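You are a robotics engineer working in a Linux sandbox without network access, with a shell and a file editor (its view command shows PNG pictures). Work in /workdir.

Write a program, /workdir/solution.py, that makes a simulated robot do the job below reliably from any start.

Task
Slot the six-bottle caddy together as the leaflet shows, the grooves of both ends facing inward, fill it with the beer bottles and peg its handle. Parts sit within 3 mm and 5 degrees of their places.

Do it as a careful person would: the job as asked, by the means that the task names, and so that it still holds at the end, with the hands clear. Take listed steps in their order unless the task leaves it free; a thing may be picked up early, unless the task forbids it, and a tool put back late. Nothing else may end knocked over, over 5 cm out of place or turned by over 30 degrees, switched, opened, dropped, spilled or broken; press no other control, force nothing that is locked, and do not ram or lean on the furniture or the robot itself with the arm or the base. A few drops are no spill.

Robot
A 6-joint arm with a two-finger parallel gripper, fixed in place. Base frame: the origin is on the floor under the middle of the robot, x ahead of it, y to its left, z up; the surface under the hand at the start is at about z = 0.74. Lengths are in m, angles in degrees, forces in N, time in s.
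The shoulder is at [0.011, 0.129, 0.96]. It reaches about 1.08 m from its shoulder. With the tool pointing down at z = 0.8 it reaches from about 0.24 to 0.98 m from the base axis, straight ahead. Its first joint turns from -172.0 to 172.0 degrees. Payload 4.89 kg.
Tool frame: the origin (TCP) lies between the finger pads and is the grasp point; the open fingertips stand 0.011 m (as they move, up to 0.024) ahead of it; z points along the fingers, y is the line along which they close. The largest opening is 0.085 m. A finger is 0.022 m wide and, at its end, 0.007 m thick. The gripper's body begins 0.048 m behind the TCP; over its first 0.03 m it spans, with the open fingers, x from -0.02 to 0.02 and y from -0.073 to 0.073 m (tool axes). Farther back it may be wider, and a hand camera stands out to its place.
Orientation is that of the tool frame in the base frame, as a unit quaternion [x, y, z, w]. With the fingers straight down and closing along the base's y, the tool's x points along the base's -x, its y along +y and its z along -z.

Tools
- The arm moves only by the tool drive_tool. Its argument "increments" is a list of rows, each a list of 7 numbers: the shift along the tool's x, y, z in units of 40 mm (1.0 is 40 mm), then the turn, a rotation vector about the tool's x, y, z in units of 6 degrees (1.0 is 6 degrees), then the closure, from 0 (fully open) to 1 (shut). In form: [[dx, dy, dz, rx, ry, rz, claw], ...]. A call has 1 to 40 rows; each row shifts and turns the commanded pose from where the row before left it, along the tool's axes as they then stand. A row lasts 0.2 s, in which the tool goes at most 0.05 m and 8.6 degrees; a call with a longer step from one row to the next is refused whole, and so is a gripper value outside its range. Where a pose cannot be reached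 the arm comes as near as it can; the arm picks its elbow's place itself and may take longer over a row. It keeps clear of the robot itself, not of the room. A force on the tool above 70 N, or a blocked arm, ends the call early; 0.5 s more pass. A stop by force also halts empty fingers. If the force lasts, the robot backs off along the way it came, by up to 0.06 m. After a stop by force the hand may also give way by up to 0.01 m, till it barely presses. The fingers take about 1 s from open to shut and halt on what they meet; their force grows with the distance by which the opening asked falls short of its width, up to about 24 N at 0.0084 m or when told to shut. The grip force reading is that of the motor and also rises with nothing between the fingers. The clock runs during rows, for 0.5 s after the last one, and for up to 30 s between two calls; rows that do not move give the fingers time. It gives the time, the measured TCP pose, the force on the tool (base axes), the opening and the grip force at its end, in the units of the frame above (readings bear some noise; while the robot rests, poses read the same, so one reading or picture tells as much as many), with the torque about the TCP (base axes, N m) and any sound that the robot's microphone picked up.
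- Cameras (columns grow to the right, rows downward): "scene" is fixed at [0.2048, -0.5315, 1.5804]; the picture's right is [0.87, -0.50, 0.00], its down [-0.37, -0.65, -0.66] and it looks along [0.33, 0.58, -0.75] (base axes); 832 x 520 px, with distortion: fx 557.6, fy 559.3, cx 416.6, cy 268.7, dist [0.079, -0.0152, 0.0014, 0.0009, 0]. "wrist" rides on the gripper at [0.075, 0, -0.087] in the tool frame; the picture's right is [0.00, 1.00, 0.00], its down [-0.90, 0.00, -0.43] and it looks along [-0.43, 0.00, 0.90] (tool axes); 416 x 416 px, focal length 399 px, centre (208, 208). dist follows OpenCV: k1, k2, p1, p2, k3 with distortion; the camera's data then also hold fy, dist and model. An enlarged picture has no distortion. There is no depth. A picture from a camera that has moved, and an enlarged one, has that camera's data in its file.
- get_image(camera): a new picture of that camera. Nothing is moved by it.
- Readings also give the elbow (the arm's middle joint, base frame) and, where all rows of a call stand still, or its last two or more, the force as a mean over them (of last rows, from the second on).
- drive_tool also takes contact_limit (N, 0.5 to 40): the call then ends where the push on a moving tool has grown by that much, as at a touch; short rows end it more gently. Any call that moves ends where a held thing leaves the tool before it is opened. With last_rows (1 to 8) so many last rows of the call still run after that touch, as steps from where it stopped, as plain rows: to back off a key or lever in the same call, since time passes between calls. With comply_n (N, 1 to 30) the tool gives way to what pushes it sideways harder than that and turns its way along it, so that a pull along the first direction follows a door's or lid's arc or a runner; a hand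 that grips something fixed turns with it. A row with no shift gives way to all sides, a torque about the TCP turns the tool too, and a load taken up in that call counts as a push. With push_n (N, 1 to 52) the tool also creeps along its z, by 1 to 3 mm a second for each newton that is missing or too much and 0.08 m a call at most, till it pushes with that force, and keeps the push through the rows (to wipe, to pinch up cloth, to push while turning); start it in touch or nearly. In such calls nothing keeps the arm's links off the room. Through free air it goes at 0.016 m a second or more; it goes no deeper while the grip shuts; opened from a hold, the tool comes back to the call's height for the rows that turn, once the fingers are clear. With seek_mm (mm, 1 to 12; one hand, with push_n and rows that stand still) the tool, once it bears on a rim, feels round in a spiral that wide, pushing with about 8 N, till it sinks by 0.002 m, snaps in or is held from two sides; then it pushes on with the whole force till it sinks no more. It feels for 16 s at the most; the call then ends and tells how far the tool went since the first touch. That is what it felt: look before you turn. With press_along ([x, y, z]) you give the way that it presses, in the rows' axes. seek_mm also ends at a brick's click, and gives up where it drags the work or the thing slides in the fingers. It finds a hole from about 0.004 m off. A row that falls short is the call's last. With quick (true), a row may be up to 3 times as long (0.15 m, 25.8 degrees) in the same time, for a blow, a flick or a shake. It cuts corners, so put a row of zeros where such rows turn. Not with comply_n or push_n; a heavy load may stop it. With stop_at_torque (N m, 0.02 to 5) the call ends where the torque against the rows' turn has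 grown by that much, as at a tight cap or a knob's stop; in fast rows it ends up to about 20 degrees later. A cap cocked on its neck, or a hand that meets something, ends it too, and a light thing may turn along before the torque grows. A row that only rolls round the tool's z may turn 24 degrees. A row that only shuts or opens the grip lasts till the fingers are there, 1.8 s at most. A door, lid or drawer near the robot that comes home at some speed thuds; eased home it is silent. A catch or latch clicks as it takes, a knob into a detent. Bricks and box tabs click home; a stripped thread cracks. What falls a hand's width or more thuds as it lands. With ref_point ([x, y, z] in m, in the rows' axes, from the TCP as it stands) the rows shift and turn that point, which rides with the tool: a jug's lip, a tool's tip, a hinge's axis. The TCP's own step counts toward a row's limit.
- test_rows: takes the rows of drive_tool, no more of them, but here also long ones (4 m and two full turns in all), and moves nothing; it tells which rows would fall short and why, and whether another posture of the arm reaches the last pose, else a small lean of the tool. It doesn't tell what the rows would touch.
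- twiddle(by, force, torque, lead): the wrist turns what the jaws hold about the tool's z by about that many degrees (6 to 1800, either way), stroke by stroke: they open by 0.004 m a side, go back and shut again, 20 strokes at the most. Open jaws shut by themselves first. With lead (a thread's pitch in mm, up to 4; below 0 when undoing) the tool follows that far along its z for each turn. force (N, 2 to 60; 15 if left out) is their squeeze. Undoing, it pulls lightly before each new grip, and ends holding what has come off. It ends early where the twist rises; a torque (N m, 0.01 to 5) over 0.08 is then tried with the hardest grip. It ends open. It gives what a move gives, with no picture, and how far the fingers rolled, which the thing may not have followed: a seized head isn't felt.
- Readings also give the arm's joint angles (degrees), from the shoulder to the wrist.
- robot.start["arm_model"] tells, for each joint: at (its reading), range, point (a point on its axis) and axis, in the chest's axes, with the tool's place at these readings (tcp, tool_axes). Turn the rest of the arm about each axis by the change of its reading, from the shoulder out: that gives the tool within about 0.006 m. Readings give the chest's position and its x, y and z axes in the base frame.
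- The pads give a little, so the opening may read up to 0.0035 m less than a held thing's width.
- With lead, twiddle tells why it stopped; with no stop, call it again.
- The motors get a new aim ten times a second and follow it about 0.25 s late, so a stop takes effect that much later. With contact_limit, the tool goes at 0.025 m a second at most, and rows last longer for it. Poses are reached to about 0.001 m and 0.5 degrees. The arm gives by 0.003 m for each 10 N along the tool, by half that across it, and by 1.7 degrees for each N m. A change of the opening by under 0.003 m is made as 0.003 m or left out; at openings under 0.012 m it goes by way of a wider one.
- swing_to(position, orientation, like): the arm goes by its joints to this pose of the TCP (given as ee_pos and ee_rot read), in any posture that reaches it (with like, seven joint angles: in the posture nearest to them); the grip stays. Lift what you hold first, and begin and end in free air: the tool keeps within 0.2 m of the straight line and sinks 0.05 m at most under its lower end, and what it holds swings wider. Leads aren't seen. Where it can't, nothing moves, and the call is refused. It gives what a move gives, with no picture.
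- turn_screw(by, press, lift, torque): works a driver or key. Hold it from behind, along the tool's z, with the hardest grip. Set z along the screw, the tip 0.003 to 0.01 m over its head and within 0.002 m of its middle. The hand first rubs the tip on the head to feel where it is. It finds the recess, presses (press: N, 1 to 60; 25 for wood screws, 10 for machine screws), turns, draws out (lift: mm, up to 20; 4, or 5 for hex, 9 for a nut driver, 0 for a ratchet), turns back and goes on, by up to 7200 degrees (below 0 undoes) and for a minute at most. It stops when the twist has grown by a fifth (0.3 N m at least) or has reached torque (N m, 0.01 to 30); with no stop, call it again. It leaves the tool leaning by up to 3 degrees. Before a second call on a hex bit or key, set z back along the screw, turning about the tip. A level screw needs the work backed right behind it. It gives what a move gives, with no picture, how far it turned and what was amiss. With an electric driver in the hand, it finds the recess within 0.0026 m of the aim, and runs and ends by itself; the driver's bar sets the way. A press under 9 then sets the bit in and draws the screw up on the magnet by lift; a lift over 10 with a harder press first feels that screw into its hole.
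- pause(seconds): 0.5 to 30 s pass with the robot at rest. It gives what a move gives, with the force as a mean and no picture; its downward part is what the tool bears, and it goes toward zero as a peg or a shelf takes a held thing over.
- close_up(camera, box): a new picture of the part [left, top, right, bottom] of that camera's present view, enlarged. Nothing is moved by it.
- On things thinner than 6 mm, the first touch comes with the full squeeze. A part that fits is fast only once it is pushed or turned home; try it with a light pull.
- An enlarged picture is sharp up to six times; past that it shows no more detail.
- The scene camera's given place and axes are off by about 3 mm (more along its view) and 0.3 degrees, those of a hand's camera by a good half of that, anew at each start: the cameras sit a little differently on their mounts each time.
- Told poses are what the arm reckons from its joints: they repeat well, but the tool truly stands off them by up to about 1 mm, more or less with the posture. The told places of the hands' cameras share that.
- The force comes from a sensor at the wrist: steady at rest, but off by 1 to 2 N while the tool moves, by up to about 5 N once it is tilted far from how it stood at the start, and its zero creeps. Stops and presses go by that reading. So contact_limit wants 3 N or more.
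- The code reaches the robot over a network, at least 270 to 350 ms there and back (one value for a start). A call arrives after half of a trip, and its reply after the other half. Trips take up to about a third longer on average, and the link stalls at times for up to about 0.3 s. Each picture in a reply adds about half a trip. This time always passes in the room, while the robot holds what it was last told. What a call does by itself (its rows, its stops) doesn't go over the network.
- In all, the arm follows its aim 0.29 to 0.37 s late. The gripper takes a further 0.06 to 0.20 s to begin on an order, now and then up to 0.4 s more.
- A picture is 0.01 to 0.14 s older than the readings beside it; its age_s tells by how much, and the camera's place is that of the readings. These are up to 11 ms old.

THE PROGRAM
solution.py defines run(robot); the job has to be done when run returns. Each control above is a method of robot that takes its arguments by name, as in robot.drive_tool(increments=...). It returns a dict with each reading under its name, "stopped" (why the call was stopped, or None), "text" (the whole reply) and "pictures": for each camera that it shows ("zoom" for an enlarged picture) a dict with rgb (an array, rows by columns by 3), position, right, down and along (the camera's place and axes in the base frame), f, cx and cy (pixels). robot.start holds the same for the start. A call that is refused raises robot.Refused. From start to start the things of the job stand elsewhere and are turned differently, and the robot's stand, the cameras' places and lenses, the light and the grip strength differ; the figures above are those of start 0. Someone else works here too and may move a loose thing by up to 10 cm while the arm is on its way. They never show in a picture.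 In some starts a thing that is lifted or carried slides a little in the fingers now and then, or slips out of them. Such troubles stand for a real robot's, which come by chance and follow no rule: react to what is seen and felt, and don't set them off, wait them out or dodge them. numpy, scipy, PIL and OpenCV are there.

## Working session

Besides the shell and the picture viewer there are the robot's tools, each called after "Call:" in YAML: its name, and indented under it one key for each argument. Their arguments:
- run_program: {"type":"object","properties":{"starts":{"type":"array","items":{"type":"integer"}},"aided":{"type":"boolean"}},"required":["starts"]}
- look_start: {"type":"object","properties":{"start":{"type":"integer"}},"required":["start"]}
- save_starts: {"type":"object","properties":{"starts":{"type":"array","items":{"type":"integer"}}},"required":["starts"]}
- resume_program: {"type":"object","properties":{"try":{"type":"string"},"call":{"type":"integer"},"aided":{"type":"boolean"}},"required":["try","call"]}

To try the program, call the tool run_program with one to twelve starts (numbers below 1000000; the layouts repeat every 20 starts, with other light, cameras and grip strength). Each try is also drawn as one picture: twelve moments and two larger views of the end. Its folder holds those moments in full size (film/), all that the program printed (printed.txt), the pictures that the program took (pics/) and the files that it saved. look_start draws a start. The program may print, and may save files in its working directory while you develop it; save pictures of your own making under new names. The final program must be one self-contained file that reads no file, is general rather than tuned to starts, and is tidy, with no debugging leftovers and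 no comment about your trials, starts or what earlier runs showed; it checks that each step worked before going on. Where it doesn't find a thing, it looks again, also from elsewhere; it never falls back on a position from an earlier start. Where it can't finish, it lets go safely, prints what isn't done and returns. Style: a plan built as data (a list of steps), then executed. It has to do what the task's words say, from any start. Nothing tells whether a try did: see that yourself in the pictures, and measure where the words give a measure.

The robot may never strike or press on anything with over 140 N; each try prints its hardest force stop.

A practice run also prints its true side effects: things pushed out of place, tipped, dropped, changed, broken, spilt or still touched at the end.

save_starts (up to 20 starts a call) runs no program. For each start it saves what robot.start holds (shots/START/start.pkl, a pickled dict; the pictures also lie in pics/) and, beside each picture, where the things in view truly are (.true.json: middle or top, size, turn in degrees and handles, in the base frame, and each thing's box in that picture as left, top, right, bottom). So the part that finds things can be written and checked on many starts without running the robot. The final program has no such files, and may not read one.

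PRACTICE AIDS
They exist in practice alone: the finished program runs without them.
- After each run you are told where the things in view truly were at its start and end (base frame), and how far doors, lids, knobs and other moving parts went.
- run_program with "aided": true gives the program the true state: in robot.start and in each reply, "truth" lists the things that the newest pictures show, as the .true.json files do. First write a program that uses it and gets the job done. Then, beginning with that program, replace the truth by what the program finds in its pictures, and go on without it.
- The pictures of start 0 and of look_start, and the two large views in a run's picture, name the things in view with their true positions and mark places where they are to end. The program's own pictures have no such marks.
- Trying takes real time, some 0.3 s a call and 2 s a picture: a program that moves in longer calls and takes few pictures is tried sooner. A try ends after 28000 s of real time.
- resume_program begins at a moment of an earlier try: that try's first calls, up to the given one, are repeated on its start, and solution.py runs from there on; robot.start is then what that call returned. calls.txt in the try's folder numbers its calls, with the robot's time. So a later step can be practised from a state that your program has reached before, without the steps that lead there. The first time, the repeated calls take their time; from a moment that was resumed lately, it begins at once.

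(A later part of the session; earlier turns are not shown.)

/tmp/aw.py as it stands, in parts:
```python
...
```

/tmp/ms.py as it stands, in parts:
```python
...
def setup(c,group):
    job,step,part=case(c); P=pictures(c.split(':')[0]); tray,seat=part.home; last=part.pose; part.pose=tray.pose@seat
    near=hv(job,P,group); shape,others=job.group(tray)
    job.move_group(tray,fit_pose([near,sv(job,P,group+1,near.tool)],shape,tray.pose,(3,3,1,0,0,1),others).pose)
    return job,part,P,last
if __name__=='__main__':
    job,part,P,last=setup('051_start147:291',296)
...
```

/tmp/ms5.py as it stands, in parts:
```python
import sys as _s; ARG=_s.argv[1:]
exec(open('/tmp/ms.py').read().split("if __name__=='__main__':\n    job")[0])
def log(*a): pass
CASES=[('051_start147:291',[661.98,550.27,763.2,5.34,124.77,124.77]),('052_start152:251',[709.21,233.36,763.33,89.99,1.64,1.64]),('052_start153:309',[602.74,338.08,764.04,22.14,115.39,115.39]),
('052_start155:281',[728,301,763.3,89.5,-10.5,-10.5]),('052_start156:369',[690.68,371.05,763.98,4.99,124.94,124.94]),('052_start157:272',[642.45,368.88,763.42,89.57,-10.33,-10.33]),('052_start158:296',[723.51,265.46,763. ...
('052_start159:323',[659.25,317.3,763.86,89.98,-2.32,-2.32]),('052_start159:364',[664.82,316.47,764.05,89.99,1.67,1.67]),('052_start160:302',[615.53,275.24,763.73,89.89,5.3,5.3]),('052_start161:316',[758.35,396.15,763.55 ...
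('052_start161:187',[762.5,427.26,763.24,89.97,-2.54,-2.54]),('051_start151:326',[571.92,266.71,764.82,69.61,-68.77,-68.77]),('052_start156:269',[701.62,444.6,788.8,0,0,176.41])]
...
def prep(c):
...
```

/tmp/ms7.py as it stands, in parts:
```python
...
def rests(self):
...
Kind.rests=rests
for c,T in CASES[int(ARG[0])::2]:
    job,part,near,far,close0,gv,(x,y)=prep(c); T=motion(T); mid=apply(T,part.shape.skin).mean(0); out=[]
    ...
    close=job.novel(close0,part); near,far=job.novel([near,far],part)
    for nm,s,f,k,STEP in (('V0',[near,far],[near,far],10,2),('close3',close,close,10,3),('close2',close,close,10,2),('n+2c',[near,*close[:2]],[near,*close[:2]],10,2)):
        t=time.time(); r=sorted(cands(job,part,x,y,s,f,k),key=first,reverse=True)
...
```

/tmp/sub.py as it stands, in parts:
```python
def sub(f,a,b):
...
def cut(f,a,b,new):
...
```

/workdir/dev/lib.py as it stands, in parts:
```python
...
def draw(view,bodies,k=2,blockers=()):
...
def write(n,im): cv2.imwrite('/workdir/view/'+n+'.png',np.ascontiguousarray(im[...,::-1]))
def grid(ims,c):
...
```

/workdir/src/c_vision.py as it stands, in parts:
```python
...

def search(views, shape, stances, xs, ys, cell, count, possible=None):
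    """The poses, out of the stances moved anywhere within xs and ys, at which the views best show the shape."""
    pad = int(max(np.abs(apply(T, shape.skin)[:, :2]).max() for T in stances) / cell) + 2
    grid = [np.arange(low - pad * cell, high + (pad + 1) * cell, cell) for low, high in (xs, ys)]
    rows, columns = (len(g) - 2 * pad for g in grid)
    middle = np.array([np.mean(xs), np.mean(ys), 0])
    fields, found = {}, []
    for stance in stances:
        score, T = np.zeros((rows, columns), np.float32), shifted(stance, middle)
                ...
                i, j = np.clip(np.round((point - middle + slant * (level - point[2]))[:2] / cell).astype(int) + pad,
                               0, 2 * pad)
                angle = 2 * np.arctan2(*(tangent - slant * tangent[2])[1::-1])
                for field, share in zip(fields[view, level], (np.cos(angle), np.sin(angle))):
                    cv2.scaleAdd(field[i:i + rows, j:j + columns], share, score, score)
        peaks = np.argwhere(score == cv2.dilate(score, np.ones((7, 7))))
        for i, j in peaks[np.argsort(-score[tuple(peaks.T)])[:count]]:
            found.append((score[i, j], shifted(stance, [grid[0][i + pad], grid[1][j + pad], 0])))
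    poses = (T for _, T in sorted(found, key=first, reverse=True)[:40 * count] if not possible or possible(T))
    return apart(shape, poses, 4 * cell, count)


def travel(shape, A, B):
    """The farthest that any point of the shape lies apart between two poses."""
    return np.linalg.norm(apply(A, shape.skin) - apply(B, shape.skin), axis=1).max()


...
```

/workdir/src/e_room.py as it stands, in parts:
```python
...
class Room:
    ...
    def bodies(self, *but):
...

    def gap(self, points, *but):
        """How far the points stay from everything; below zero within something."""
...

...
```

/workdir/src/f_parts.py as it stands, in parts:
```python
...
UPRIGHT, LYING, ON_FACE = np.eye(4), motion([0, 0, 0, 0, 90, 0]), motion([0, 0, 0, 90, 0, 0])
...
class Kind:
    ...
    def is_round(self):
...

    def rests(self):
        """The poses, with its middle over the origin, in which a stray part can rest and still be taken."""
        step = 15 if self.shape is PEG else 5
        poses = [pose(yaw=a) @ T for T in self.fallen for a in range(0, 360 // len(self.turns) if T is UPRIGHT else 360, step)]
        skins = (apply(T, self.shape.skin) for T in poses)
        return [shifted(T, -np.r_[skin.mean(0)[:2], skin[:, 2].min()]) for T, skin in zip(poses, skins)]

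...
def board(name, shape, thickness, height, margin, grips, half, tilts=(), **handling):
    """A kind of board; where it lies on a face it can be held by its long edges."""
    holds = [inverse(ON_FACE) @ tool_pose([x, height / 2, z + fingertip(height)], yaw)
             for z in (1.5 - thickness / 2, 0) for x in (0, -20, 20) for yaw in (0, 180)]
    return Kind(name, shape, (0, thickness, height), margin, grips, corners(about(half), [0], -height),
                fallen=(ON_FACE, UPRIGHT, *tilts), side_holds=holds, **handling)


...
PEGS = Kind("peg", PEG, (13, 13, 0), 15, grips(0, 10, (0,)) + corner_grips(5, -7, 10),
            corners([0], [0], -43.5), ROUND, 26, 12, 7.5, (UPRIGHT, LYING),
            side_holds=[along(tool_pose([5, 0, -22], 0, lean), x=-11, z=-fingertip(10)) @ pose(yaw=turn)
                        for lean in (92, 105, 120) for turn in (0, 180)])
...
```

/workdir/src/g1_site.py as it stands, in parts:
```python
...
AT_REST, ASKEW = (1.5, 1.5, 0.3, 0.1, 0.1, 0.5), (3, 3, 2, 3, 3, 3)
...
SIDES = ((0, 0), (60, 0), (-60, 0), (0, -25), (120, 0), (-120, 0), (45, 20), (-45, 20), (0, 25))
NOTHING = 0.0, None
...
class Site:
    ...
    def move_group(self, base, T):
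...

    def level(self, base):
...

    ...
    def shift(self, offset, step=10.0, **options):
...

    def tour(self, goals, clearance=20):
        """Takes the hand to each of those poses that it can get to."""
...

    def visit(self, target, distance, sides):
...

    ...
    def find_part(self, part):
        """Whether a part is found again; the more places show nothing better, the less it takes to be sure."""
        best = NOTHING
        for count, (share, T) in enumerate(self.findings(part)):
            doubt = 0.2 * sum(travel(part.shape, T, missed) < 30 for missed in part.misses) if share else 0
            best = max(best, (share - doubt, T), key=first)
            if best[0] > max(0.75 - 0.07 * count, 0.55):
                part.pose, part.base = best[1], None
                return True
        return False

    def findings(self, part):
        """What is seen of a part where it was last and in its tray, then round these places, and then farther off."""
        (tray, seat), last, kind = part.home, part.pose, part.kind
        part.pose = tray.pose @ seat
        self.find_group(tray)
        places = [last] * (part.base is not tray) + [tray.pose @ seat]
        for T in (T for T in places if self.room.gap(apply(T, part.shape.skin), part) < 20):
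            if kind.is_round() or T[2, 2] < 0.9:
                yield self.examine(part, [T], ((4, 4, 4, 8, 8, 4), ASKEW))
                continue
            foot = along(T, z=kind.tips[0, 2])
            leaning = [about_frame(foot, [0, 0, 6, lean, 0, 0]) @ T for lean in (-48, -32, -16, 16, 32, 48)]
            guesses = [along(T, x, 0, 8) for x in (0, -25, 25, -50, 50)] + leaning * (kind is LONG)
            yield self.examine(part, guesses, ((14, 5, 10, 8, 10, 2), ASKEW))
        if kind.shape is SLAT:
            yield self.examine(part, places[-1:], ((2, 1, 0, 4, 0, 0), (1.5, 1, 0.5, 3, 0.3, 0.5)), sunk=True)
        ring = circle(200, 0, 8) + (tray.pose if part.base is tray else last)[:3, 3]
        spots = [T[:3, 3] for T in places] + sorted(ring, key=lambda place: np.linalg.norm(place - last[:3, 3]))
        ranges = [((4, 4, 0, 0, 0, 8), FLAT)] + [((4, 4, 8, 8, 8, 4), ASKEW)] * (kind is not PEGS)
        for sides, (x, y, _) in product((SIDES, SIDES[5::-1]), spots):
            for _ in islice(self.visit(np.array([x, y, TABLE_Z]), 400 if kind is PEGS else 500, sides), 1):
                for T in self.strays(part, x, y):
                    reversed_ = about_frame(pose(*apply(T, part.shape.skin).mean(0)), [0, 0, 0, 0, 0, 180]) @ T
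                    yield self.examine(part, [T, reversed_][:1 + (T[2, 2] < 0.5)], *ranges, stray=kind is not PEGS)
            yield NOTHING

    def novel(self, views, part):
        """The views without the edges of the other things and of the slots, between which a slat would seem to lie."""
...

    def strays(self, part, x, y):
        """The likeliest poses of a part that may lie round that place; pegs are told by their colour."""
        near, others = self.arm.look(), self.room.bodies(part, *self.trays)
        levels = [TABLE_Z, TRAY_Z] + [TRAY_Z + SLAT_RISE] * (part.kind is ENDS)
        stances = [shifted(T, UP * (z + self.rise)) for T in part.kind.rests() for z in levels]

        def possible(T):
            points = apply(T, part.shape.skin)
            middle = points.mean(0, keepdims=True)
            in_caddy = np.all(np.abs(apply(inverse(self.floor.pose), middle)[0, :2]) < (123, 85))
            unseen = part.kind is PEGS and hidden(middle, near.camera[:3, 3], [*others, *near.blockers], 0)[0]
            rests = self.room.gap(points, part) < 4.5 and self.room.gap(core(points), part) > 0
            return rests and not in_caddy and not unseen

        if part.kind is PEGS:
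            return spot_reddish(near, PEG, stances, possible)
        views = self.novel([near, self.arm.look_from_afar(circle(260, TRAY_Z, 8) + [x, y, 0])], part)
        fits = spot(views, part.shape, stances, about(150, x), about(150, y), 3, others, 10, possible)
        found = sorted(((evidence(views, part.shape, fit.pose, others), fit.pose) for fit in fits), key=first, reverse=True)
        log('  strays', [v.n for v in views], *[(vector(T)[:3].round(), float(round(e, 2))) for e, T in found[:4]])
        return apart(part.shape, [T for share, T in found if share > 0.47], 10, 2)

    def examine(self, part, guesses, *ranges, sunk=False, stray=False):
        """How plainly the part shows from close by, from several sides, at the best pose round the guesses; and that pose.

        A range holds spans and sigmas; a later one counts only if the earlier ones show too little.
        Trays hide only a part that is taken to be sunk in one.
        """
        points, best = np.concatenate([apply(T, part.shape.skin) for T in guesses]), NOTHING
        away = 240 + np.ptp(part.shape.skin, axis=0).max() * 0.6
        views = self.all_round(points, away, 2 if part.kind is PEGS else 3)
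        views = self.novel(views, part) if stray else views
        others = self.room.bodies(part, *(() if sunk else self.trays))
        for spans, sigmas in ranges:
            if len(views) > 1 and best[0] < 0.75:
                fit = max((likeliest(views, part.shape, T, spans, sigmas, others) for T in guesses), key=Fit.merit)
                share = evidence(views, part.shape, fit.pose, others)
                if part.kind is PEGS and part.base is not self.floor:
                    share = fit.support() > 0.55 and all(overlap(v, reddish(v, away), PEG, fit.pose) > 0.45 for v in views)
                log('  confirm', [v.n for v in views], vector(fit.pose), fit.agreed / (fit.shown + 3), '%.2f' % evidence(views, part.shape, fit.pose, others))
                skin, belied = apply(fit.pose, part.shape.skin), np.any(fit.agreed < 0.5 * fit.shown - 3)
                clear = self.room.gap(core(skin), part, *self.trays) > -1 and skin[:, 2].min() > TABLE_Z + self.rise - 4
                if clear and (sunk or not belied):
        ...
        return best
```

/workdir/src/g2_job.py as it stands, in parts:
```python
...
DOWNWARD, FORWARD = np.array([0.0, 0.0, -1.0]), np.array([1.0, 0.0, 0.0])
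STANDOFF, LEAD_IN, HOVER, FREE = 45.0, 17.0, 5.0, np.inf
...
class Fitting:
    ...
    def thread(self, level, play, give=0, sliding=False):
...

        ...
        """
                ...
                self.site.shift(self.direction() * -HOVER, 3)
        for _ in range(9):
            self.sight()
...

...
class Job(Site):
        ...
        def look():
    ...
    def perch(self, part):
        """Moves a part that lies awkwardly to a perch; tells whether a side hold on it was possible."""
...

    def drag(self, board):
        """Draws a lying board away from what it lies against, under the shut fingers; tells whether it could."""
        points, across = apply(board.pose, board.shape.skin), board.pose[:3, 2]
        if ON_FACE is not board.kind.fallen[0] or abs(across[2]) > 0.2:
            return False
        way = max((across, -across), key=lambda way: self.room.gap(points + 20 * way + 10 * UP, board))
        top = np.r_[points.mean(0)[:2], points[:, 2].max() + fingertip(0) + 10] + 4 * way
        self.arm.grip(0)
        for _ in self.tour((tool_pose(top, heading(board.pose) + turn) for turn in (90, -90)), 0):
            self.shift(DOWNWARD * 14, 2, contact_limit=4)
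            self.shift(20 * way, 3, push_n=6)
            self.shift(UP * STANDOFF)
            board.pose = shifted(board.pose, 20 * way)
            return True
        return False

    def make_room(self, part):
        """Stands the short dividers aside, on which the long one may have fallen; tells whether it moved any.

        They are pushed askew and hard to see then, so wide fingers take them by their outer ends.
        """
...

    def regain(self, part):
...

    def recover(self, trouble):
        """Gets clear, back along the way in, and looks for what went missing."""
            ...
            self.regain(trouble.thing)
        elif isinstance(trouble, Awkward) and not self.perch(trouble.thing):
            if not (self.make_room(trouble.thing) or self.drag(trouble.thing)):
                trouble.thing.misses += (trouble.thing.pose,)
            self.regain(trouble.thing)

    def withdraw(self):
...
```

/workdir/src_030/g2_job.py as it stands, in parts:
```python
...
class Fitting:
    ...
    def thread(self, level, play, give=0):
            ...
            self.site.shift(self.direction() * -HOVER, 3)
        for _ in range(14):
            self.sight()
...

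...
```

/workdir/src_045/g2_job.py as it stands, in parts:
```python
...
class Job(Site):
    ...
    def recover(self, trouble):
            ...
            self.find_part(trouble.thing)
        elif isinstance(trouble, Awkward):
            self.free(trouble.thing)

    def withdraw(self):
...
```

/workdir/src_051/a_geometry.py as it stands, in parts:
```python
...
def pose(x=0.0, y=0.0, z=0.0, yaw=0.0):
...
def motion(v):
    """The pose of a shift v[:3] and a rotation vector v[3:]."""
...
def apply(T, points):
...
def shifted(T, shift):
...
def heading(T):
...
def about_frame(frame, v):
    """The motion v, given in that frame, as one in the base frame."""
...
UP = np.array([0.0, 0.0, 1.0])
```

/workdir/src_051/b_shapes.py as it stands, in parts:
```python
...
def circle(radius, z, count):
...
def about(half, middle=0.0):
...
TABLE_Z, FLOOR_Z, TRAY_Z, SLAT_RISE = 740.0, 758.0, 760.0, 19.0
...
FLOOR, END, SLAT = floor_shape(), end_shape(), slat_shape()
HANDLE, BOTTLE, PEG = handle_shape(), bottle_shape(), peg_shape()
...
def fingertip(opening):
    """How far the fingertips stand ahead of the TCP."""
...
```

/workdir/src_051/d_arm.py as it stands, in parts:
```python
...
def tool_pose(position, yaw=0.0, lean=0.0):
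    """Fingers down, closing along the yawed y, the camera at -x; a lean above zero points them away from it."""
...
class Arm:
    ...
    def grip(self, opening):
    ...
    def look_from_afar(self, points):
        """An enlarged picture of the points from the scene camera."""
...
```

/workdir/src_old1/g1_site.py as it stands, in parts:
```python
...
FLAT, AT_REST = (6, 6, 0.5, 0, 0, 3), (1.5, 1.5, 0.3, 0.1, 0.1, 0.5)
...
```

```bash
cd /workdir; export OMP_NUM_THREADS=1; cat > /tmp/ms8.py <<'E'
exec(open('/tmp/ms7.py').read().split("for c,T in CASES[int")[0])
STEP=3
_apart=apart
src=open('/workdir/src/c_vision.py').read(); i=src.index('def search('); j=src.index('def travel(')
exec(src[i:j].replace("    poses = (T for _, T in sorted","    global FOUND; FOUND=found\n    poses = (T for _, T in sorted"))
ims=[]
for c,T in (CASES[1],CASES[9]):
    job,part,near,far,close0,gv,(x,y)=prep(c); T=motion(T); mid=apply(T,part.shape.skin).mean(0); out=[]
    x,y=(part.home[0].pose@part.home[1])[:2,3]
    close=job.novel(close0,part); others=job.room.bodies(part,*job.trays)
    stances = [shifted(S, UP * (z + job.rise)) for S in part.kind.rests() for z in (TABLE_Z,TRAY_Z)]
    search(close,SLAT,stances,about(150,x),about(150,y),3,10); F=sorted(FOUND,key=first,reverse=True)
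    print(c,(x,y),[(k,round(float(s)),round(travel(SLAT,p,T))) for k,(s,p) in enumerate(F) if np.linalg.norm(apply(p,SLAT.skin).mean(0)-mid)<8][:6],[(round(float(s)),*apply(p,SLAT.skin).mean(0).round().tolist()) for s,p in F[:400:25]])
    for v in close:
        im=(v.rgb*(0.6+0.4*v.unexplained[...,None])+(1-v.unexplained[...,None])*[0,0,80]).astype('u1'); w=copy(v); w.rgb=im
        ims.append(cv2.resize(draw(w,[(SLAT,T)],2,others),(520,520)))
write('p',grid(ims,3))
E
python3 /tmp/ms8.py
```

```text
052_start152:251 (np.float64(714.8580876522773), np.float64(237.1344459550137)) [(17, 60, 2), (29, 56, 203), (87, 49, 7), (90, 49, 203), (343, 39, 203), (444, 36, 9)] [(68, 601.0, 294.0, 775.0), (58, 838.0, 300.0, 775.0), (53, 607.0, 321.0, 775.0), (50, 595.0, 309.0, 763.0), (49, 577.0, 315.0, 743.0), (47, 598.0, 357.0, 755.0), (45, 589.0, 237.0, 755.0), (44, 847.0, 240.0, 755.0), (43, 634.0, 237.0, 755.0), (42, 583.0, 243.0, 763.0), (41, 586.0, 222.0, 775.0), (40, 646.0, 261.0, 775.0), (40, 586.0, 309.0, 763.0), (39, 604.0, 333.0, 763.0), (39, 859.0, 246.0, 743.0), (38, 859.0, 315.0, 743.0)]
052_start160:302 (np.float64(612.0191087852264), np.float64(288.752012162456)) [(0, 107, 2), (1, 103, 205), (3, 90, 204), (5, 90, 7), (7, 84, 4), (9, 84, 204)] [(107, 615.0, 289.0, 763.0), (68, 495.0, 352.0, 755.0), (61, 609.0, 322.0, 763.0), (54, 603.0, 313.0, 775.0), (52, 612.0, 292.0, 743.0), (50, 597.0, 295.0, 743.0), (49, 612.0, 328.0, 763.0), (48, 501.0, 349.0, 763.0), (47, 585.0, 307.0, 755.0), (46, 606.0, 304.0, 763.0), (45, 486.0, 280.0, 755.0), (44, 609.0, 175.0, 755.0), (43, 492.0, 316.0, 755.0), (42, 486.0, 325.0, 763.0), (41, 582.0, 184.0, 763.0), (41, 636.0, 316.0, 743.0)]
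```

View /workdir/view/p.png

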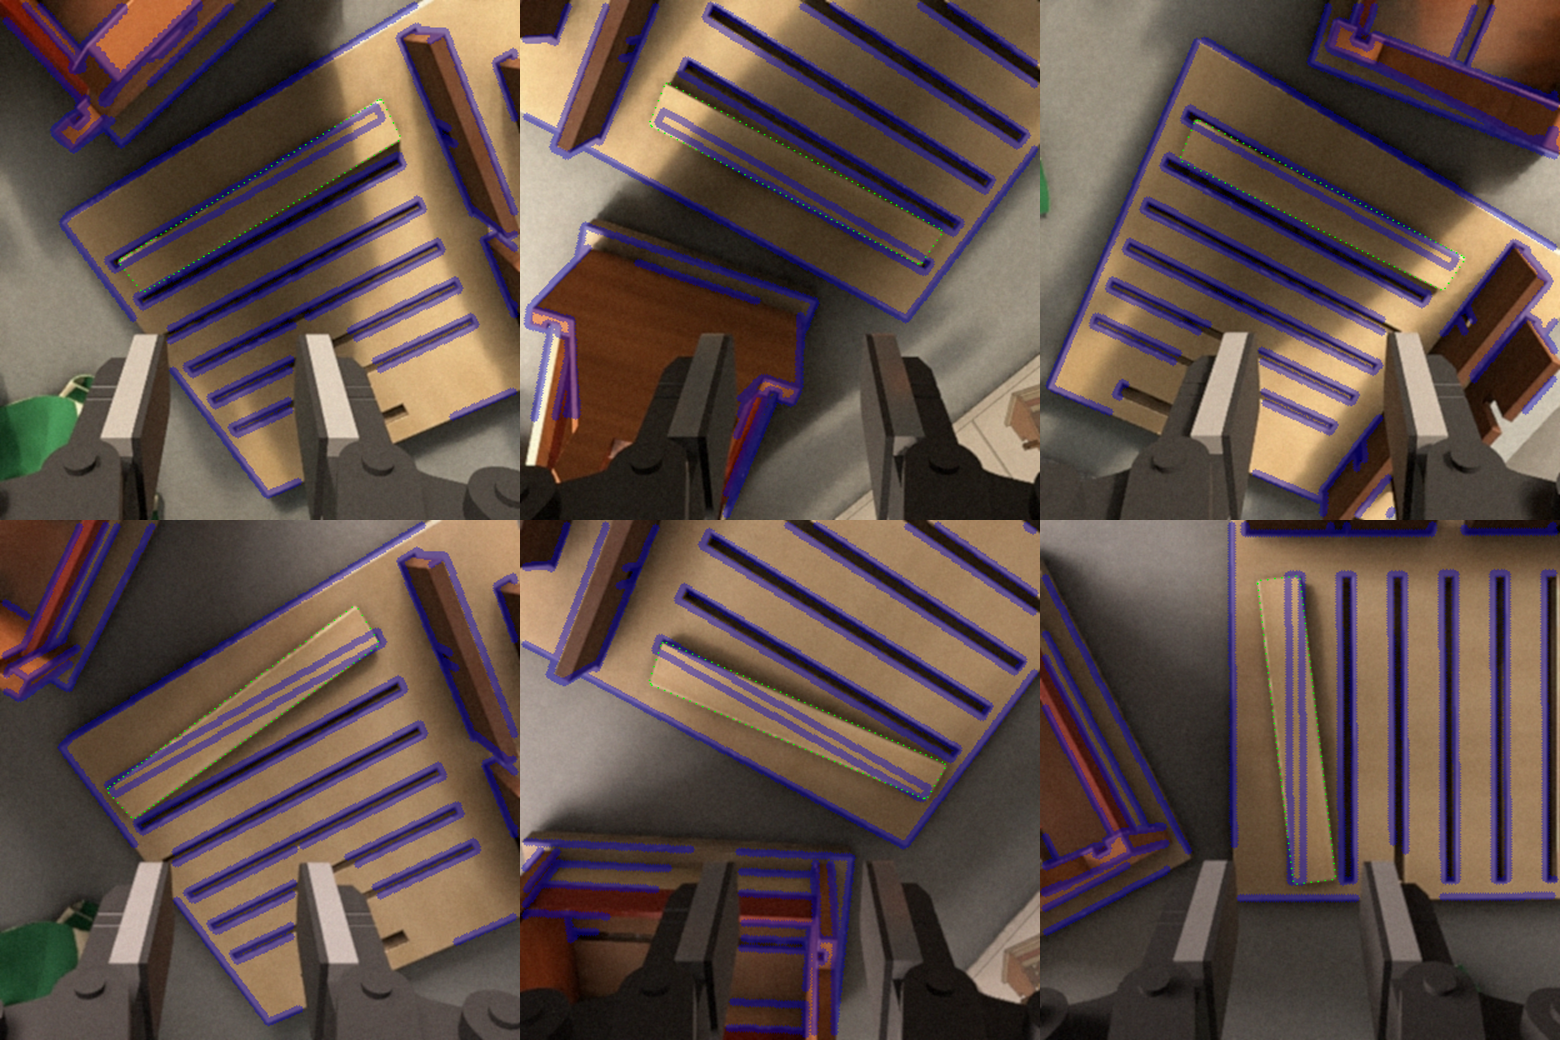

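```bash
cd /workdir; export OMP_NUM_THREADS=1; python3 - <<'E'
s=open('/tmp/ms.py').read()
s=s.replace("    return job,part,P,last\n","    job.move_group(tray,shifted(tray.pose,UP*(job.level(tray)-tray.pose[2,3])))\n    return job,part,P,last\n")
open('/tmp/ms.py','w').write(s)
s=open('/tmp/ms7.py').read()
s=s.replace("('V0',[near,far],[near,far],10,2),('close3',close,close,10,3),('close2',close,close,10,2),('n+2c',[near,*close[:2]],[near,*close[:2]],10,2)","('V0',[near,far],[near,far],10,3),('close5',close,close,10,5),('close3',close,close,10,3),('close3-16',close,close,16,3),('n+2c',[near,*close[:2]],[near,*close[:2]],16,3)")
open('/tmp/ms7.py','w').write(s)
E
(python3 /tmp/ms7.py 0 > /tmp/a.txt 2>&1 & python3 /tmp/ms7.py 1 > /tmp/b.txt 2>&1; wait); cat /tmp/a.txt /tmp/b.txt
```

```text
start147:291 V0 #0 0.94/0.44 | close5 #0 0.94/0.43 | close3 #0 0.59/0.43 | close3-16 #0 0.59/0.46 | n+2c #0 0.97/0.57 5s
start153:309 V0 #0 0.77/0.52 | close5 #0 0.96/0.34 | close3 #0 0.96/0.41 | close3-16 #0 0.96/0.46 | n+2c #0 0.96/0.54 5s
start156:369 V0 #0 0.77/0.36 | close5 #0 0.86/0.54 | close3 #0 0.86/0.44 | close3-16 #0 0.86/0.54 | n+2c #0 0.80/0.54 5s
start158:296 V0 #0 0.73/0.52 | close5 #0 0.97/0.33 | close3 #0 0.97/0.17 | close3-16 #0 0.97/0.33 | n+2c #0 0.96/0.40 5s
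start159:364 V0 #0 0.89/0.55 | close5 #0 0.77/0.49 | close3 #0 0.77/0.49 | close3-16 #0 0.77/0.49 | n+2c #0 0.74/0.45 5s
start161:316 V0 #0 0.61/0.39 | close5 #0 0.97/0.39 | close3 #0 0.97/0.46 | close3-16 #0 0.97/0.46 | n+2c #0 0.97/0.44 5s
start151:326 V0 #0 0.65/0.47 | close5 #0 0.90/0.50 | close3 #0 0.93/0.50 | close3-16 #0 0.93/0.51 | n+2c #0 0.89/0.61 8s
start152:251 V0 --  --/0.47 | close5 --  --/0.44 | close3 #0 0.94/0.55 | close3-16 #0 0.94/0.55 | n+2c #0 0.82/0.54 6s
start155:281 V0 --  --/0.71 | close5 #0 0.97/0.35 | close3 #0 0.97/0.30 | close3-16 #0 0.97/0.49 | n+2c #0 0.97/0.46 6s
start157:272 V0 --  --/0.58 | close5 #0 0.79/0.61 | close3 #0 0.80/0.54 | close3-16 #0 0.85/0.54 | n+2c #0 0.83/0.56 6s
start159:323 V0 #0 0.90/0.49 | close5 #0 0.96/0.49 | close3 #0 0.96/0.38 | close3-16 #0 0.96/0.49 | n+2c #0 0.95/0.39 5s
start160:302 V0 #0 0.94/0.45 | close5 #0 0.88/0.40 | close3 #0 0.88/0.48 | close3-16 #0 0.88/0.48 | n+2c #0 0.82/0.50 5s
start161:187 V0 #0 0.76/0.74 | close5 #0 0.94/0.56 | close3 #0 0.94/0.56 | close3-16 #0 0.94/0.56 | n+2c #0 0.86/0.75 5s
start156:269 V0 #0 0.63/0.62 | close5 #0 0.96/0.56 | close3 #0 0.96/0.59 | close3-16 #0 0.96/0.59 | n+2c #0 0.92/0.50 6s
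```

```bash
cd /workdir; cat > /tmp/e.py <<'E'
exec(open('/tmp/sub.py').read())
sub('f_parts.py',"step = 15 if self.shape is PEG else 5","step = 15 if self.shape is PEG else 3")
cut('g1_site.py',"        for sides, (x, y, _) in product((SIDES, SIDES[5::-1]), spots):","            yield NOTHING\n",'''        for sides, (x, y, _) in product((SIDES, SIDES[5::-1]), spots):
            stops = islice(self.visit(np.array([x, y, TABLE_Z]), 420, sides), 1 if kind is PEGS else 3)
            views = [self.arm.look() for _ in stops]
            for T in self.strays(part, views, x, y) if views else ():
                reversed_ = about_frame(pose(*apply(T, part.shape.skin).mean(0)), [0, 0, 0, 0, 0, 180]) @ T
                yield self.examine(part, [T, reversed_][:1 + (T[2, 2] < 0.5)], *ranges, stray=kind is not PEGS)
''')
sub('g1_site.py','''    def strays(self, part, x, y):
        """The likeliest poses of a part that may lie round that place; pegs are told by their colour."""
        near, others = self.arm.look(), self.room''','''    def strays(self, part, views, x, y):
        """The likeliest poses of a part that may lie round that place; pegs are told by their colour."""
        near, others = views[0], self.room''')
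sub('g1_site.py',"views = self.novel([near, self.arm.look_from_afar(circle(260, TRAY_Z, 8) + [x, y, 0])], part)","views = self.novel(views, part)")
sub('g1_site.py',"3, others, 10, possible)","3, others, 14, possible)")
sub('g1_site.py',"if share > 0.47]","if share > 0.5]")
E
python3 /tmp/e.py; for c in "134 236 246" "134 258 266" "134 279 310" "153 205 215" "153 226 246" "156 414 430"; do set -- $c; echo "== $c"; awk -v a=$2 -v b=$3 '/^   d[0-9]+/{n=substr($1,2)+0} /^TROUBLE/{n=$2} n>=a&&n<=b' runs/052_start$1/log.txt | grep -v "^  fit.*, .*, " | cut -c1-170; done
```

```text
== 134 236 246
TROUBLE 236 Awkward('no way to bring the red slat to its place')
   d239 t580 r1 [ 695.8  375.8 1019.9] F [ 1.  -1.3  0.1] M [-0.   -0.01  0.01] w30.1    
  choose [680.62 386.05 763.64] grip [7] roll -160
   d240 t582 r1 [ 695.8  375.8 1019.9] F [ 0.7 -1.6  0.2] M [-0.01 -0.01  0.02] w36.0    
   d241 t587 r20 [680.  400.2 830.4] F [ 0.8 -1.   0.3] M [-0.   -0.    0.01] w36.0    
  fit [242] [ 0.05  0.12  0.04  0.    0.   -0.01] sup [0.94] [181] 0.0s
   d243 t590 r9 [680.1 400.4 801.4] F [ 0.4 -0.9  1.4] M [ 0.   -0.07  0.02] w36.0 {'contact_limit': 6} stopped in row 8: the force on the tool changed by as much a {'sto
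   d244 t592 r6 [680.1 400.5 801.4] F [ 0.6 -1.3  0.8] M [-0.03 -0.07  0.01] w36.0 {'contact_limit': 6} stopped in row 3: the force on the tool changed by as much a {'sto
TROUBLE 244 Missing('the fingers met something at the red slat')
== 134 258 266
TROUBLE 258 Awkward('no way to bring the red slat to its place')
   d261 t637 r1 [ 695.1  375.2 1019.9] F [ 0.9 -1.4  0.4] M [-0.01 -0.01  0.01] w36.0    
  choose [680.66 386.19 764.74] grip [1] roll -159
   d262 t642 r19 [681.9 403.6 829.3] F [ 0.8 -0.6  0.2] M [-0.02 -0.01  0.02] w36.0    
  fit [263] [ 0.14 -0.37  0.04  0.    0.   -0.06] sup [0.89] [183] 0.1s
   d264 t646 r10 [680.4 402.  794.5] F [ 1.2 -0.9  0.7] M [-0.05 -0.05  0.02] w36.0 {'contact_limit': 6} stopped in row 10: the force on the tool changed by as much  {'st
   d265 t647 r4 [680.5 402.  794.4] F [ 1.6 -1.1  1. ] M [-0.06 -0.11  0.03] w36.0 {'contact_limit': 6} stopped in row 3: the force on the tool changed by as much a {'sto
TROUBLE 265 Missing('the fingers met something at the red slat')
== 134 279 310
TROUBLE 279 Awkward('no way to bring the red slat to its place')
   d282 t692 r1 [ 694.9  373.9 1020.6] F [ 0.1 -1.   0. ] M [-0.01 -0.01  0.01] w36.0    
   d283 t694 r1 [ 694.9  373.9 1020.6] F [-0.3 -1.   0.1] M [-0.02 -0.02  0.01] w0.0    
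   d284 t699 r19 [680.8 404.5 799.3] F [ 0.1 -1.5  0.5] M [-0.    0.01  0.01] w0.0    
   d285 t702 r8 [681.2 404.8 790. ] F [ 0.4 -1.   0.5] M [ 0.01 -0.05  0.01] w0.0 {'contact_limit': 4} stopped in row 8: the force on the tool changed by as much a {'stop
   d286 t704 r7 [680.5 424.6 790. ] F [ 1.3 -3.8  4.5] M [-0.39 -0.09 -0.  ] w0.0 {'push_n': 6}   
   d287 t707 r5 [680.  424.7 832.1] F [ 0.6 -1.3 -0.9] M [-0.   -0.    0.01] w0.0    
   d288 t714 r30 [ 572.8  437.9 1168.7] F [ 0.4 -1.2 -1. ] M [-0.01 -0.01  0.01] w0.0    
  fit [289, 290] sup [0.57 0.75] [321 531] 0.3s
  fit [289, 290] sup [0.39 0.53] [316 562] 0.4s
  fit [289, 290] sup [0.57 0.75] [321 531] 0.4s
  fit [289, 290] sup [0.45 0.5 ] [285 576] 0.3s
   d291 t724 r18 [ 664.5  393.5 1020.2] F [ 0.8 -0.7 -0.9] M [ 0.   -0.01  0.01] w0.0    
   d293 t730 r24 [ 663.6  446.7 1019.2] F [ 1.2 -1.5  0. ] M [-0.01 -0.01  0.01] w0.0    
   d295 t739 r34 [ 693.8  393.7 1019.2] F [ 0.8 -1.3  0.1] M [-0.01 -0.01  0.02] w0.0    
  confirm [292, 294, 296] [680.43 406.15 763.09  92.65   2.99   2.38] [0.81 0.91 0.85] 0.90
TROUBLE 296 Awkward('no way to bring the red slat to its place')
   d299 t743 r1 [ 693.8  393.7 1019.3] F [ 0.7 -1.2  0.1] M [-0.   -0.01  0.02] w30.1    
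  choose [680.43 406.15 763.09] grip [6] roll 19
   d300 t745 r1 [ 693.8  393.7 1019.3] F [ 0.6 -1.2  0.1] M [-0.02  0.    0.02] w36.0    
   d301 t752 r30 [680.9 416.3 830.8] F [ 0.9 -1.  -0.4] M [-0.   -0.02  0.01] w36.0    
  fit [302] [ 0.53 -0.12 -0.03  0.    0.    0.14] sup [0.96] [181] 0.2s
   d303 t756 r10 [680.7 419.  786. ] F [ 1.1 -0.8 -1.1] M [-0.    0.    0.02] w36.0 {'contact_limit': 6}   
  fit [304] [ 0.02  0.23  0.03  0.    0.   -0.22] sup [0.96] [150] 0.1s
   d305 t758 r1 [681.1 418.6 789.8] F [ 0.1 -3.   7. ] M [-0.37  0.2  -0.02] w0.0    
GAVE UP Missing('the fingers missed the red slat')
END call 305 real 863 cpu 99
   d306 t760 r1 [681.1 418.6 789.8] F [ 1.5 -0.2 -0.6] M [-0.01 -0.02  0.01] w30.1    
   d307 t763 r9 [681.  417.5 830.5] F [ 0.9 -0.7 -1.3] M [-0.01 -0.02  0.  ] w30.1 {'contact_limit': 10}   
   d308 t769 r25 [ 381.2  251.3 1150.8] F [ 0.6 -0.6 -0.6] M [0.01 0.   0.02] w30.1    
== 153 205 215
TROUBLE 205 Awkward('no way to bring the red slat to its place')
   d208 t481 r1 [ 691.8  400.  1008.4] F [-0.4 -0.9  1.2] M [ 0.02 -0.01  0.  ] w29.9    
  choose [606.47 386.54 763.99] grip [6] roll 39
   d209 t483 r1 [ 691.8  400.  1008.4] F [-0.4 -0.4  0.7] M [ 0.03 -0.02  0.  ] w36.1    
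   d210 t487 r16 [610.3 400.  830.5] F [ 0.2 -0.3  0.2] M [0.02 0.01 0.  ] w36.1    
  fit [211] [-0.11  0.2   0.06  0.    0.    0.06] sup [0.98] [180] 0.0s
   d212 t491 r10 [610.6 399.6 795.6] F [0.9 0.  1.1] M [-0.02 -0.04  0.03] w36.1 {'contact_limit': 6} stopped in row 10: the force on the tool changed by as much  {'stopp
   d213 t492 r4 [610.7 399.9 795.9] F [ 0.2 -0.4  1.2] M [ 0.    0.01 -0.01] w36.1 {'contact_limit': 6} stopped in row 3: the force on the tool changed by as much a {'sto
TROUBLE 213 Missing('the fingers met something at the red slat')
== 153 226 246
TROUBLE 226 Awkward('no way to bring the red slat to its place')
   d229 t527 r1 [ 692.5  399.1 1008.8] F [-0.5 -0.6  0.5] M [ 0.02 -0.01 -0.  ] w36.1    
  choose [606.38 386.62 764.99] grip [0] roll 39
   d230 t532 r17 [611.9 403.4 829. ] F [ 0.4 -0.6  0.5] M [-0.01  0.    0.02] w36.1    
  fit [231] [-0.05 -0.13  0.01  0.    0.    0.  ] sup [0.98] [183] 0.1s
   d232 t536 r9 [611.3 400.1 784.4] F [1.1 0.5 0.9] M [ 0.07 -0.    0.03] w36.1 {'contact_limit': 6}   
  fit [233] [-0.03  0.02 -0.11  0.    0.    0.01] sup [0.94] [149] 0.1s
   d234 t538 r1 [611.3 400.2 784.6] F [1.1 0.2 1.4] M [ 0.02 -0.02 -0.  ] w28.1    
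   d235 t540 r4 [611.  400.3 800.2] F [ 0.6 -0.5 -0.3] M [-0.02  0.    0.01] w28.1    
   d236 t549 r38 [ 545.5 -197.  1035.3] F [ 0.7  0.  -0.5] M [0.   0.03 0.01] w28.1    
   d237 t551 r5 [ 544.2 -197.4  961.5] F [ 0.7 -0.2  0.3] M [-0.02  0.02  0.02] w28.1    
   d238 t554 r8 [ 544.4 -197.4  945.8] F [ 0.4 -0.5  0.2] M [0.01 0.01 0.02] w28.1 {'contact_limit': 4}   
   d239 t555 r1 [ 544.4 -197.4  945.9] F [ 0.3 -0.5  0.4] M [ 0.01 -0.    0.02] w36.8    
   d240 t557 r6 [ 544.1 -197.4  990.9] F [ 0.2 -0.3 -0.9] M [0.02 0.   0.01] w36.8    
  choose [ 534.65 -207.87  925.41] grip [3] roll -90
   d241 t559 r1 [ 544.  -197.4  990.7] F [ 0.3 -0.3 -0.7] M [0.02 0.01 0.  ] w21.6    
   d242 t566 r32 [ 511.8 -247.9  925.2] F [-2.4  1.9  1.2] M [-0.01  0.06  0.03] w21.6    
  fit [243] [ 1.16 -1.9  -0.65  0.    0.    0.09] sup [0.98] [154] 0.1s
   d244 t570 r9 [ 518.9 -205.1  922.7] F [-2.5  1.4  0.9] M [-0.04  0.05  0.04] w21.6 {'contact_limit': 6}   
  fit [245] [ 0.59 -0.   -0.25  0.    0.    0.3 ] sup [0.86] [123] 0.0s
   d246 t572 r1 [ 518.4 -204.2  923. ] F [-2.8  1.6  1.5] M [0.15 0.03 0.05] w6.0    
== 156 414 430
TROUBLE 414 Awkward('no way to bring the maple slat to its place')
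   d417 t1013 r1 [ 706.   352.6 1020.3] F [0.  0.7 0.7] M [ 0.02  0.03 -0.  ] w30.0    
  choose [693.74 390.54 765.63] grip [6] roll -156
   d418 t1015 r1 [ 706.   352.6 1020.3] F [0.  1.1 0.6] M [0.02 0.02 0.01] w36.0    
   d419 t1022 r33 [690.6 370.3 830.6] F [0.5 1.  0.1] M [0.   0.02 0.02] w36.0    
  fit [420] [-0.65 -2.04 -0.21  0.    0.    0.2 ] sup [0.97] [181] 0.0s
   d421 t1026 r10 [691.7 377.1 786.2] F [0.3 0.4 0.6] M [0.   0.02 0.03] w36.0 {'contact_limit': 6}   
  fit [422] [ 0.05 -0.38 -0.13  0.    0.   -0.13] sup [0.97] [150] 0.0s
   d423 t1028 r1 [692.1 376.9 788.6] F [0.1 0.1 4.3] M [-0.03  0.01 -0.  ] w0.0    
TROUBLE 423 Missing('the fingers missed the maple slat')
   d426 t1031 r1 [692.  376.9 788.8] F [ 0.5  0.7 -0.5] M [0.   0.01 0.  ] w30.0    
   d427 t1034 r9 [691.4 372.5 831.3] F [ 0.5  1.2 -0.7] M [ 0.01  0.02 -0.01] w30.0 {'contact_limit': 10}   
   d428 t1042 r38 [ 650.7  426.3 1169.8] F [0.1 0.6 0.6] M [ 0.01  0.01 -0.  ] w30.0    
   d429 t1047 r19 [ 586.9  494.  1170.4] F [0.  0.3 0.4] M [ 0.01  0.01 -0.  ] w30.0    
  fit [430, 431] sup [0.54 0.73] [242 387] 0.2s
  fit [430, 431] sup [0.75 0.64] [245 390] 0.3s
  fit [430, 431] sup [0.54 0.74] [242 387] 0.4s
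  fit [430, 431] sup [0.53 0.54] [253 357] 0.2s
```

```bash
cd /workdir; cat > /tmp/e.py <<'E'
exec(open('/tmp/sub.py').read())
sub('f_parts.py','''    holds = [inverse(ON_FACE) @ tool_pose([x, height / 2, z + fingertip(height)], yaw)
             for z in (1.5 - thickness / 2, 0) for x in (0, -20, 20) for yaw in (0, 180)]''','''    holds = [inverse(ON_FACE) @ tool_pose([x, height / 2, thickness / 2 - depth + fingertip(height)], yaw)
             for depth in (thickness - 1.5, 4.5) for x in (0, -20, 20) for yaw in (0, 180)]''')
sub('g1_site.py',"doubt = 0.2 * sum","doubt = 0.14 * sum")
sub('g1_site.py','''        places = [last] * (part.base is not tray) + [tray.pose @ seat]
''','''        places = [last] * (part.base is not tray) + [tray.pose @ seat]
        level, askew = ((4, 4, 0, 0, 0, 8), FLAT), ((4, 4, 8, 8, 8, 4), ASKEW)
''')
sub('g1_site.py',"yield self.examine(part, [T], ((4, 4, 4, 8, 8, 4), ASKEW))","yield self.examine(part, [T], *[level] * (not kind.is_round()), askew)")
sub('g1_site.py','''        ranges = [((4, 4, 0, 0, 0, 8), FLAT)] + [((4, 4, 8, 8, 8, 4), ASKEW)] * (kind is not PEGS)
''','''        ranges = [level] if kind is PEGS else [level, askew]
''')
cut('g2_job.py',"    def drag(self, board):","    def make_room",'''    def drag(self, board):
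        """Draws a lying board away from what crowds it, under the shut fingers; tells whether it did."""
        points, across = apply(board.pose, board.shape.skin), board.pose[:3, 2]
        if ON_FACE is not board.kind.fallen[0] or abs(across[2]) > 0.2:
            return False
        gaps = {way: self.room.gap(points + way * across + 17 * UP, board) - abs(way) / 10 for way in range(-25, 26, 5)}
        way = max(gaps, key=gaps.get)
        if gaps[way] < gaps[0] + 3:
            return False
        top = np.r_[points.mean(0)[:2], points[:, 2].max() + fingertip(0) + 10] + 4 * np.sign(way) * across
        self.arm.grip(0)
        for _ in self.tour((tool_pose(top, heading(board.pose) + turn) for turn in (90, -90)), 0):
            self.shift(DOWNWARD * 14, 2, contact_limit=4)
            self.shift(way * across, 3, push_n=6)
            self.shift(UP * STANDOFF)
            board.pose = shifted(board.pose, way * across * [1, 1, 0])
            return True
        return False

''')
sub('g2_job.py','''        elif isinstance(trouble, Awkward) and not self.perch(trouble.thing):
            if not (self.make_room(trouble.thing) or self.drag(trouble.thing)):
                trouble.thing.misses += (trouble.thing.pose,)
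            self.regain(trouble.thing)
''','''        elif isinstance(trouble, Awkward):
            self.ease(trouble.thing)
''')
sub('g2_job.py','''    def recover(self, trouble):''','''    def ease(self, part):
        """Brings a part that lies awkwardly to where it can be taken, or else doubts that it lies there."""
        if self.drag(part):
            self.regain(part)
        if not self.perch(part):
            if not self.make_room(part):
                part.misses += (part.pose,)
            self.regain(part)

    def recover(self, trouble):''')
sub('h_plan.py',"range(9)","range(14)")
E
python3 /tmp/e.py; for d in runs/052_start156 runs/051_start147; do awk '/^STEP 1 /{exit} /^  fit.*,.*,.*,/||/^TROUBLE/||/^  fit \[[0-9]+\]/' $d/log.txt | cut -c1-260 | tail -12; done; for d in runs/05*; do grep -m1 -E "^  fit \[[0-9]+, [0-9]+, [0-9]+, [0-9]+," $d/log.txt | sed 's/.*sup//' | cut -c1-60; done
```

```text
  fit [8, 10, 12, 14, 16, 18, 20, 22] [-0.91 -1.15  0.16  0.01  0.01  0.06] [-1.04 -1.74  2.55 -0.01  0.02 -0.06] sup [0.44 0.99 0.99 0.34 0.98 0.99 0.99 0.99] [474 451 440 372 328 377 468 431] 0.8s
TROUBLE 22 Trouble("the caddy's floor has moved")
  fit [33, 35, 37, 39, 41, 43, 45, 47] [-1.18 -0.26  0.68  0.01  0.01  0.8 ] [-1.01 -1.2   2.25  0.02  0.01 -0.01] sup [0.85 0.98 0.98 0.33 0.98 0.99 0.99 0.99] [470 453 440 371 328 379 468 429] 0.6s
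TROUBLE 47 Trouble("the caddy's floor has moved")
  fit [58, 60, 62, 64, 66, 68, 70, 72] [-1.05 -1.13  0.81  0.02  0.    0.06] [-1.6  -1.42  2.1  -0.    0.07  0.  ] sup [0.99 0.98 0.99 0.51 0.99 0.99 0.99 0.99] [475 452 440 371 330 377 468 431] 0.6s
  fit [75] [ 3.4   1.38  3.27 -0.09  0.18 -0.02] sup [0.85] [594] 0.1s
  fit [8, 10, 12, 14, 16, 18, 20, 22] [-0.27 -2.62  0.64  0.01  0.01  0.04] [-0.94  1.05  3.42  0.15  0.17  0.06] sup [0.99 0.78 0.98 0.99 0.99 0.99 0.95 0.38] [452 473 427 374 337 378 498 417] 1.3s
TROUBLE 22 Trouble("the caddy's floor has moved")
  fit [33, 35, 37, 39, 41, 43, 45, 47] [-0.33 -2.22  0.3  -0.01 -0.02  0.21] [-1.03  0.47  3.16  0.03  0.25 -0.07] sup [0.68 0.82 0.69 0.99 0.94 0.86 0.99 0.74] [452 471 427 370 331 378 500 416] 0.6s
  fit [49] [-0.07  0.12  1.31 -0.03 -0.02 -0.17] sup [0.99] [548] 0.1s
 [0.99 0.99 0.93 0.99 0.98 0.99 0.99 0.99] [488 432 458 385 
 [0.99 0.99 0.98 0.99 0.99 0.93 0.99 0.99] [474 446 440 373 
 [0.98 0.99 0.99 0.99 0.99 0.99 0.99 0.99] [486 449 452 381 
 [0.99 0.99 0.99 0.99 0.99 0.99 0.99 0.99] [432 412 458 329 
 [0.99 0.99 0.99 0.99 0.99 0.99 0.99] [431 462 378 327 374 4
 [0.99 0.97 0.99 0.99 0.99 0.99 0.99] [402 450 341 380 356 4
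 [0.99 0.99 0.99 0.99 0.99 0.99 0.99 0.99] [474 447 440 374 
 [0.99 0.78 0.98 0.99 0.99 0.99 0.95 0.38] [452 473 427 374 
 [0.99 0.95 0.99 0.99 0.99 0.99 0.99 0.99] [438 406 452 330 
 [0.99 0.98 0.99 0.99 0.99 0.99 0.99] [450 448 378 327 377 4
 [0.99 0.97 0.99 0.99 0.99 0.79 0.79] [464 430 366 340 373 4
 [0.99 0.96 0.99 0.99 0.99 0.99 0.99] [455 436 372 338 374 4
 [0.97 0.99 0.93 0.99 0.98 0.99 0.95 0.99] [486 435 456 379 
 [0.96 0.99 0.95 0.99 0.99 0.99 0.83 0.99] [448 414 504 373 
 [0.99 0.99 0.86 0.99 0.99 0.99 0.99 0.99] [438 412 432 363 
 [0.99 0.99 0.99 0.99 0.99 0.99 0.99 0.99] [486 435 456 377 
 [0.99 0.85 0.99 0.99 0.99 0.99 0.99] [414 430 336 377 327 4
 [0.44 0.99 0.99 0.34 0.98 0.99 0.99 0.99] [474 451 440 372 
 [0.99 0.99 0.99 0.99 0.99 0.99 0.97 0.56] [470 423 468 375 
 [0.88 0.89 0.87 0.99 0.99 0.99 0.99 0.94] [437 404 452 331 
 [0.96 0.98 0.99 0.99 0.99 0.99 0.99 0.99] [476 449 444 376 
 [0.94 0.95 0.87 0.99 0.98 0.99 0.77 0.99] [415 428 420 367 
 [0.92 0.93 0.99 0.99 0.99 0.99 0.99] [409 454 326 377 357 4
 [0.98 0.99 0.98 0.99 0.99 0.99 0.99 0.98] [479 435 468 384 
```

```bash
cd /workdir; python3 dev/show.py 052_start156 8 14 39 64
```

```text
(no output)
```

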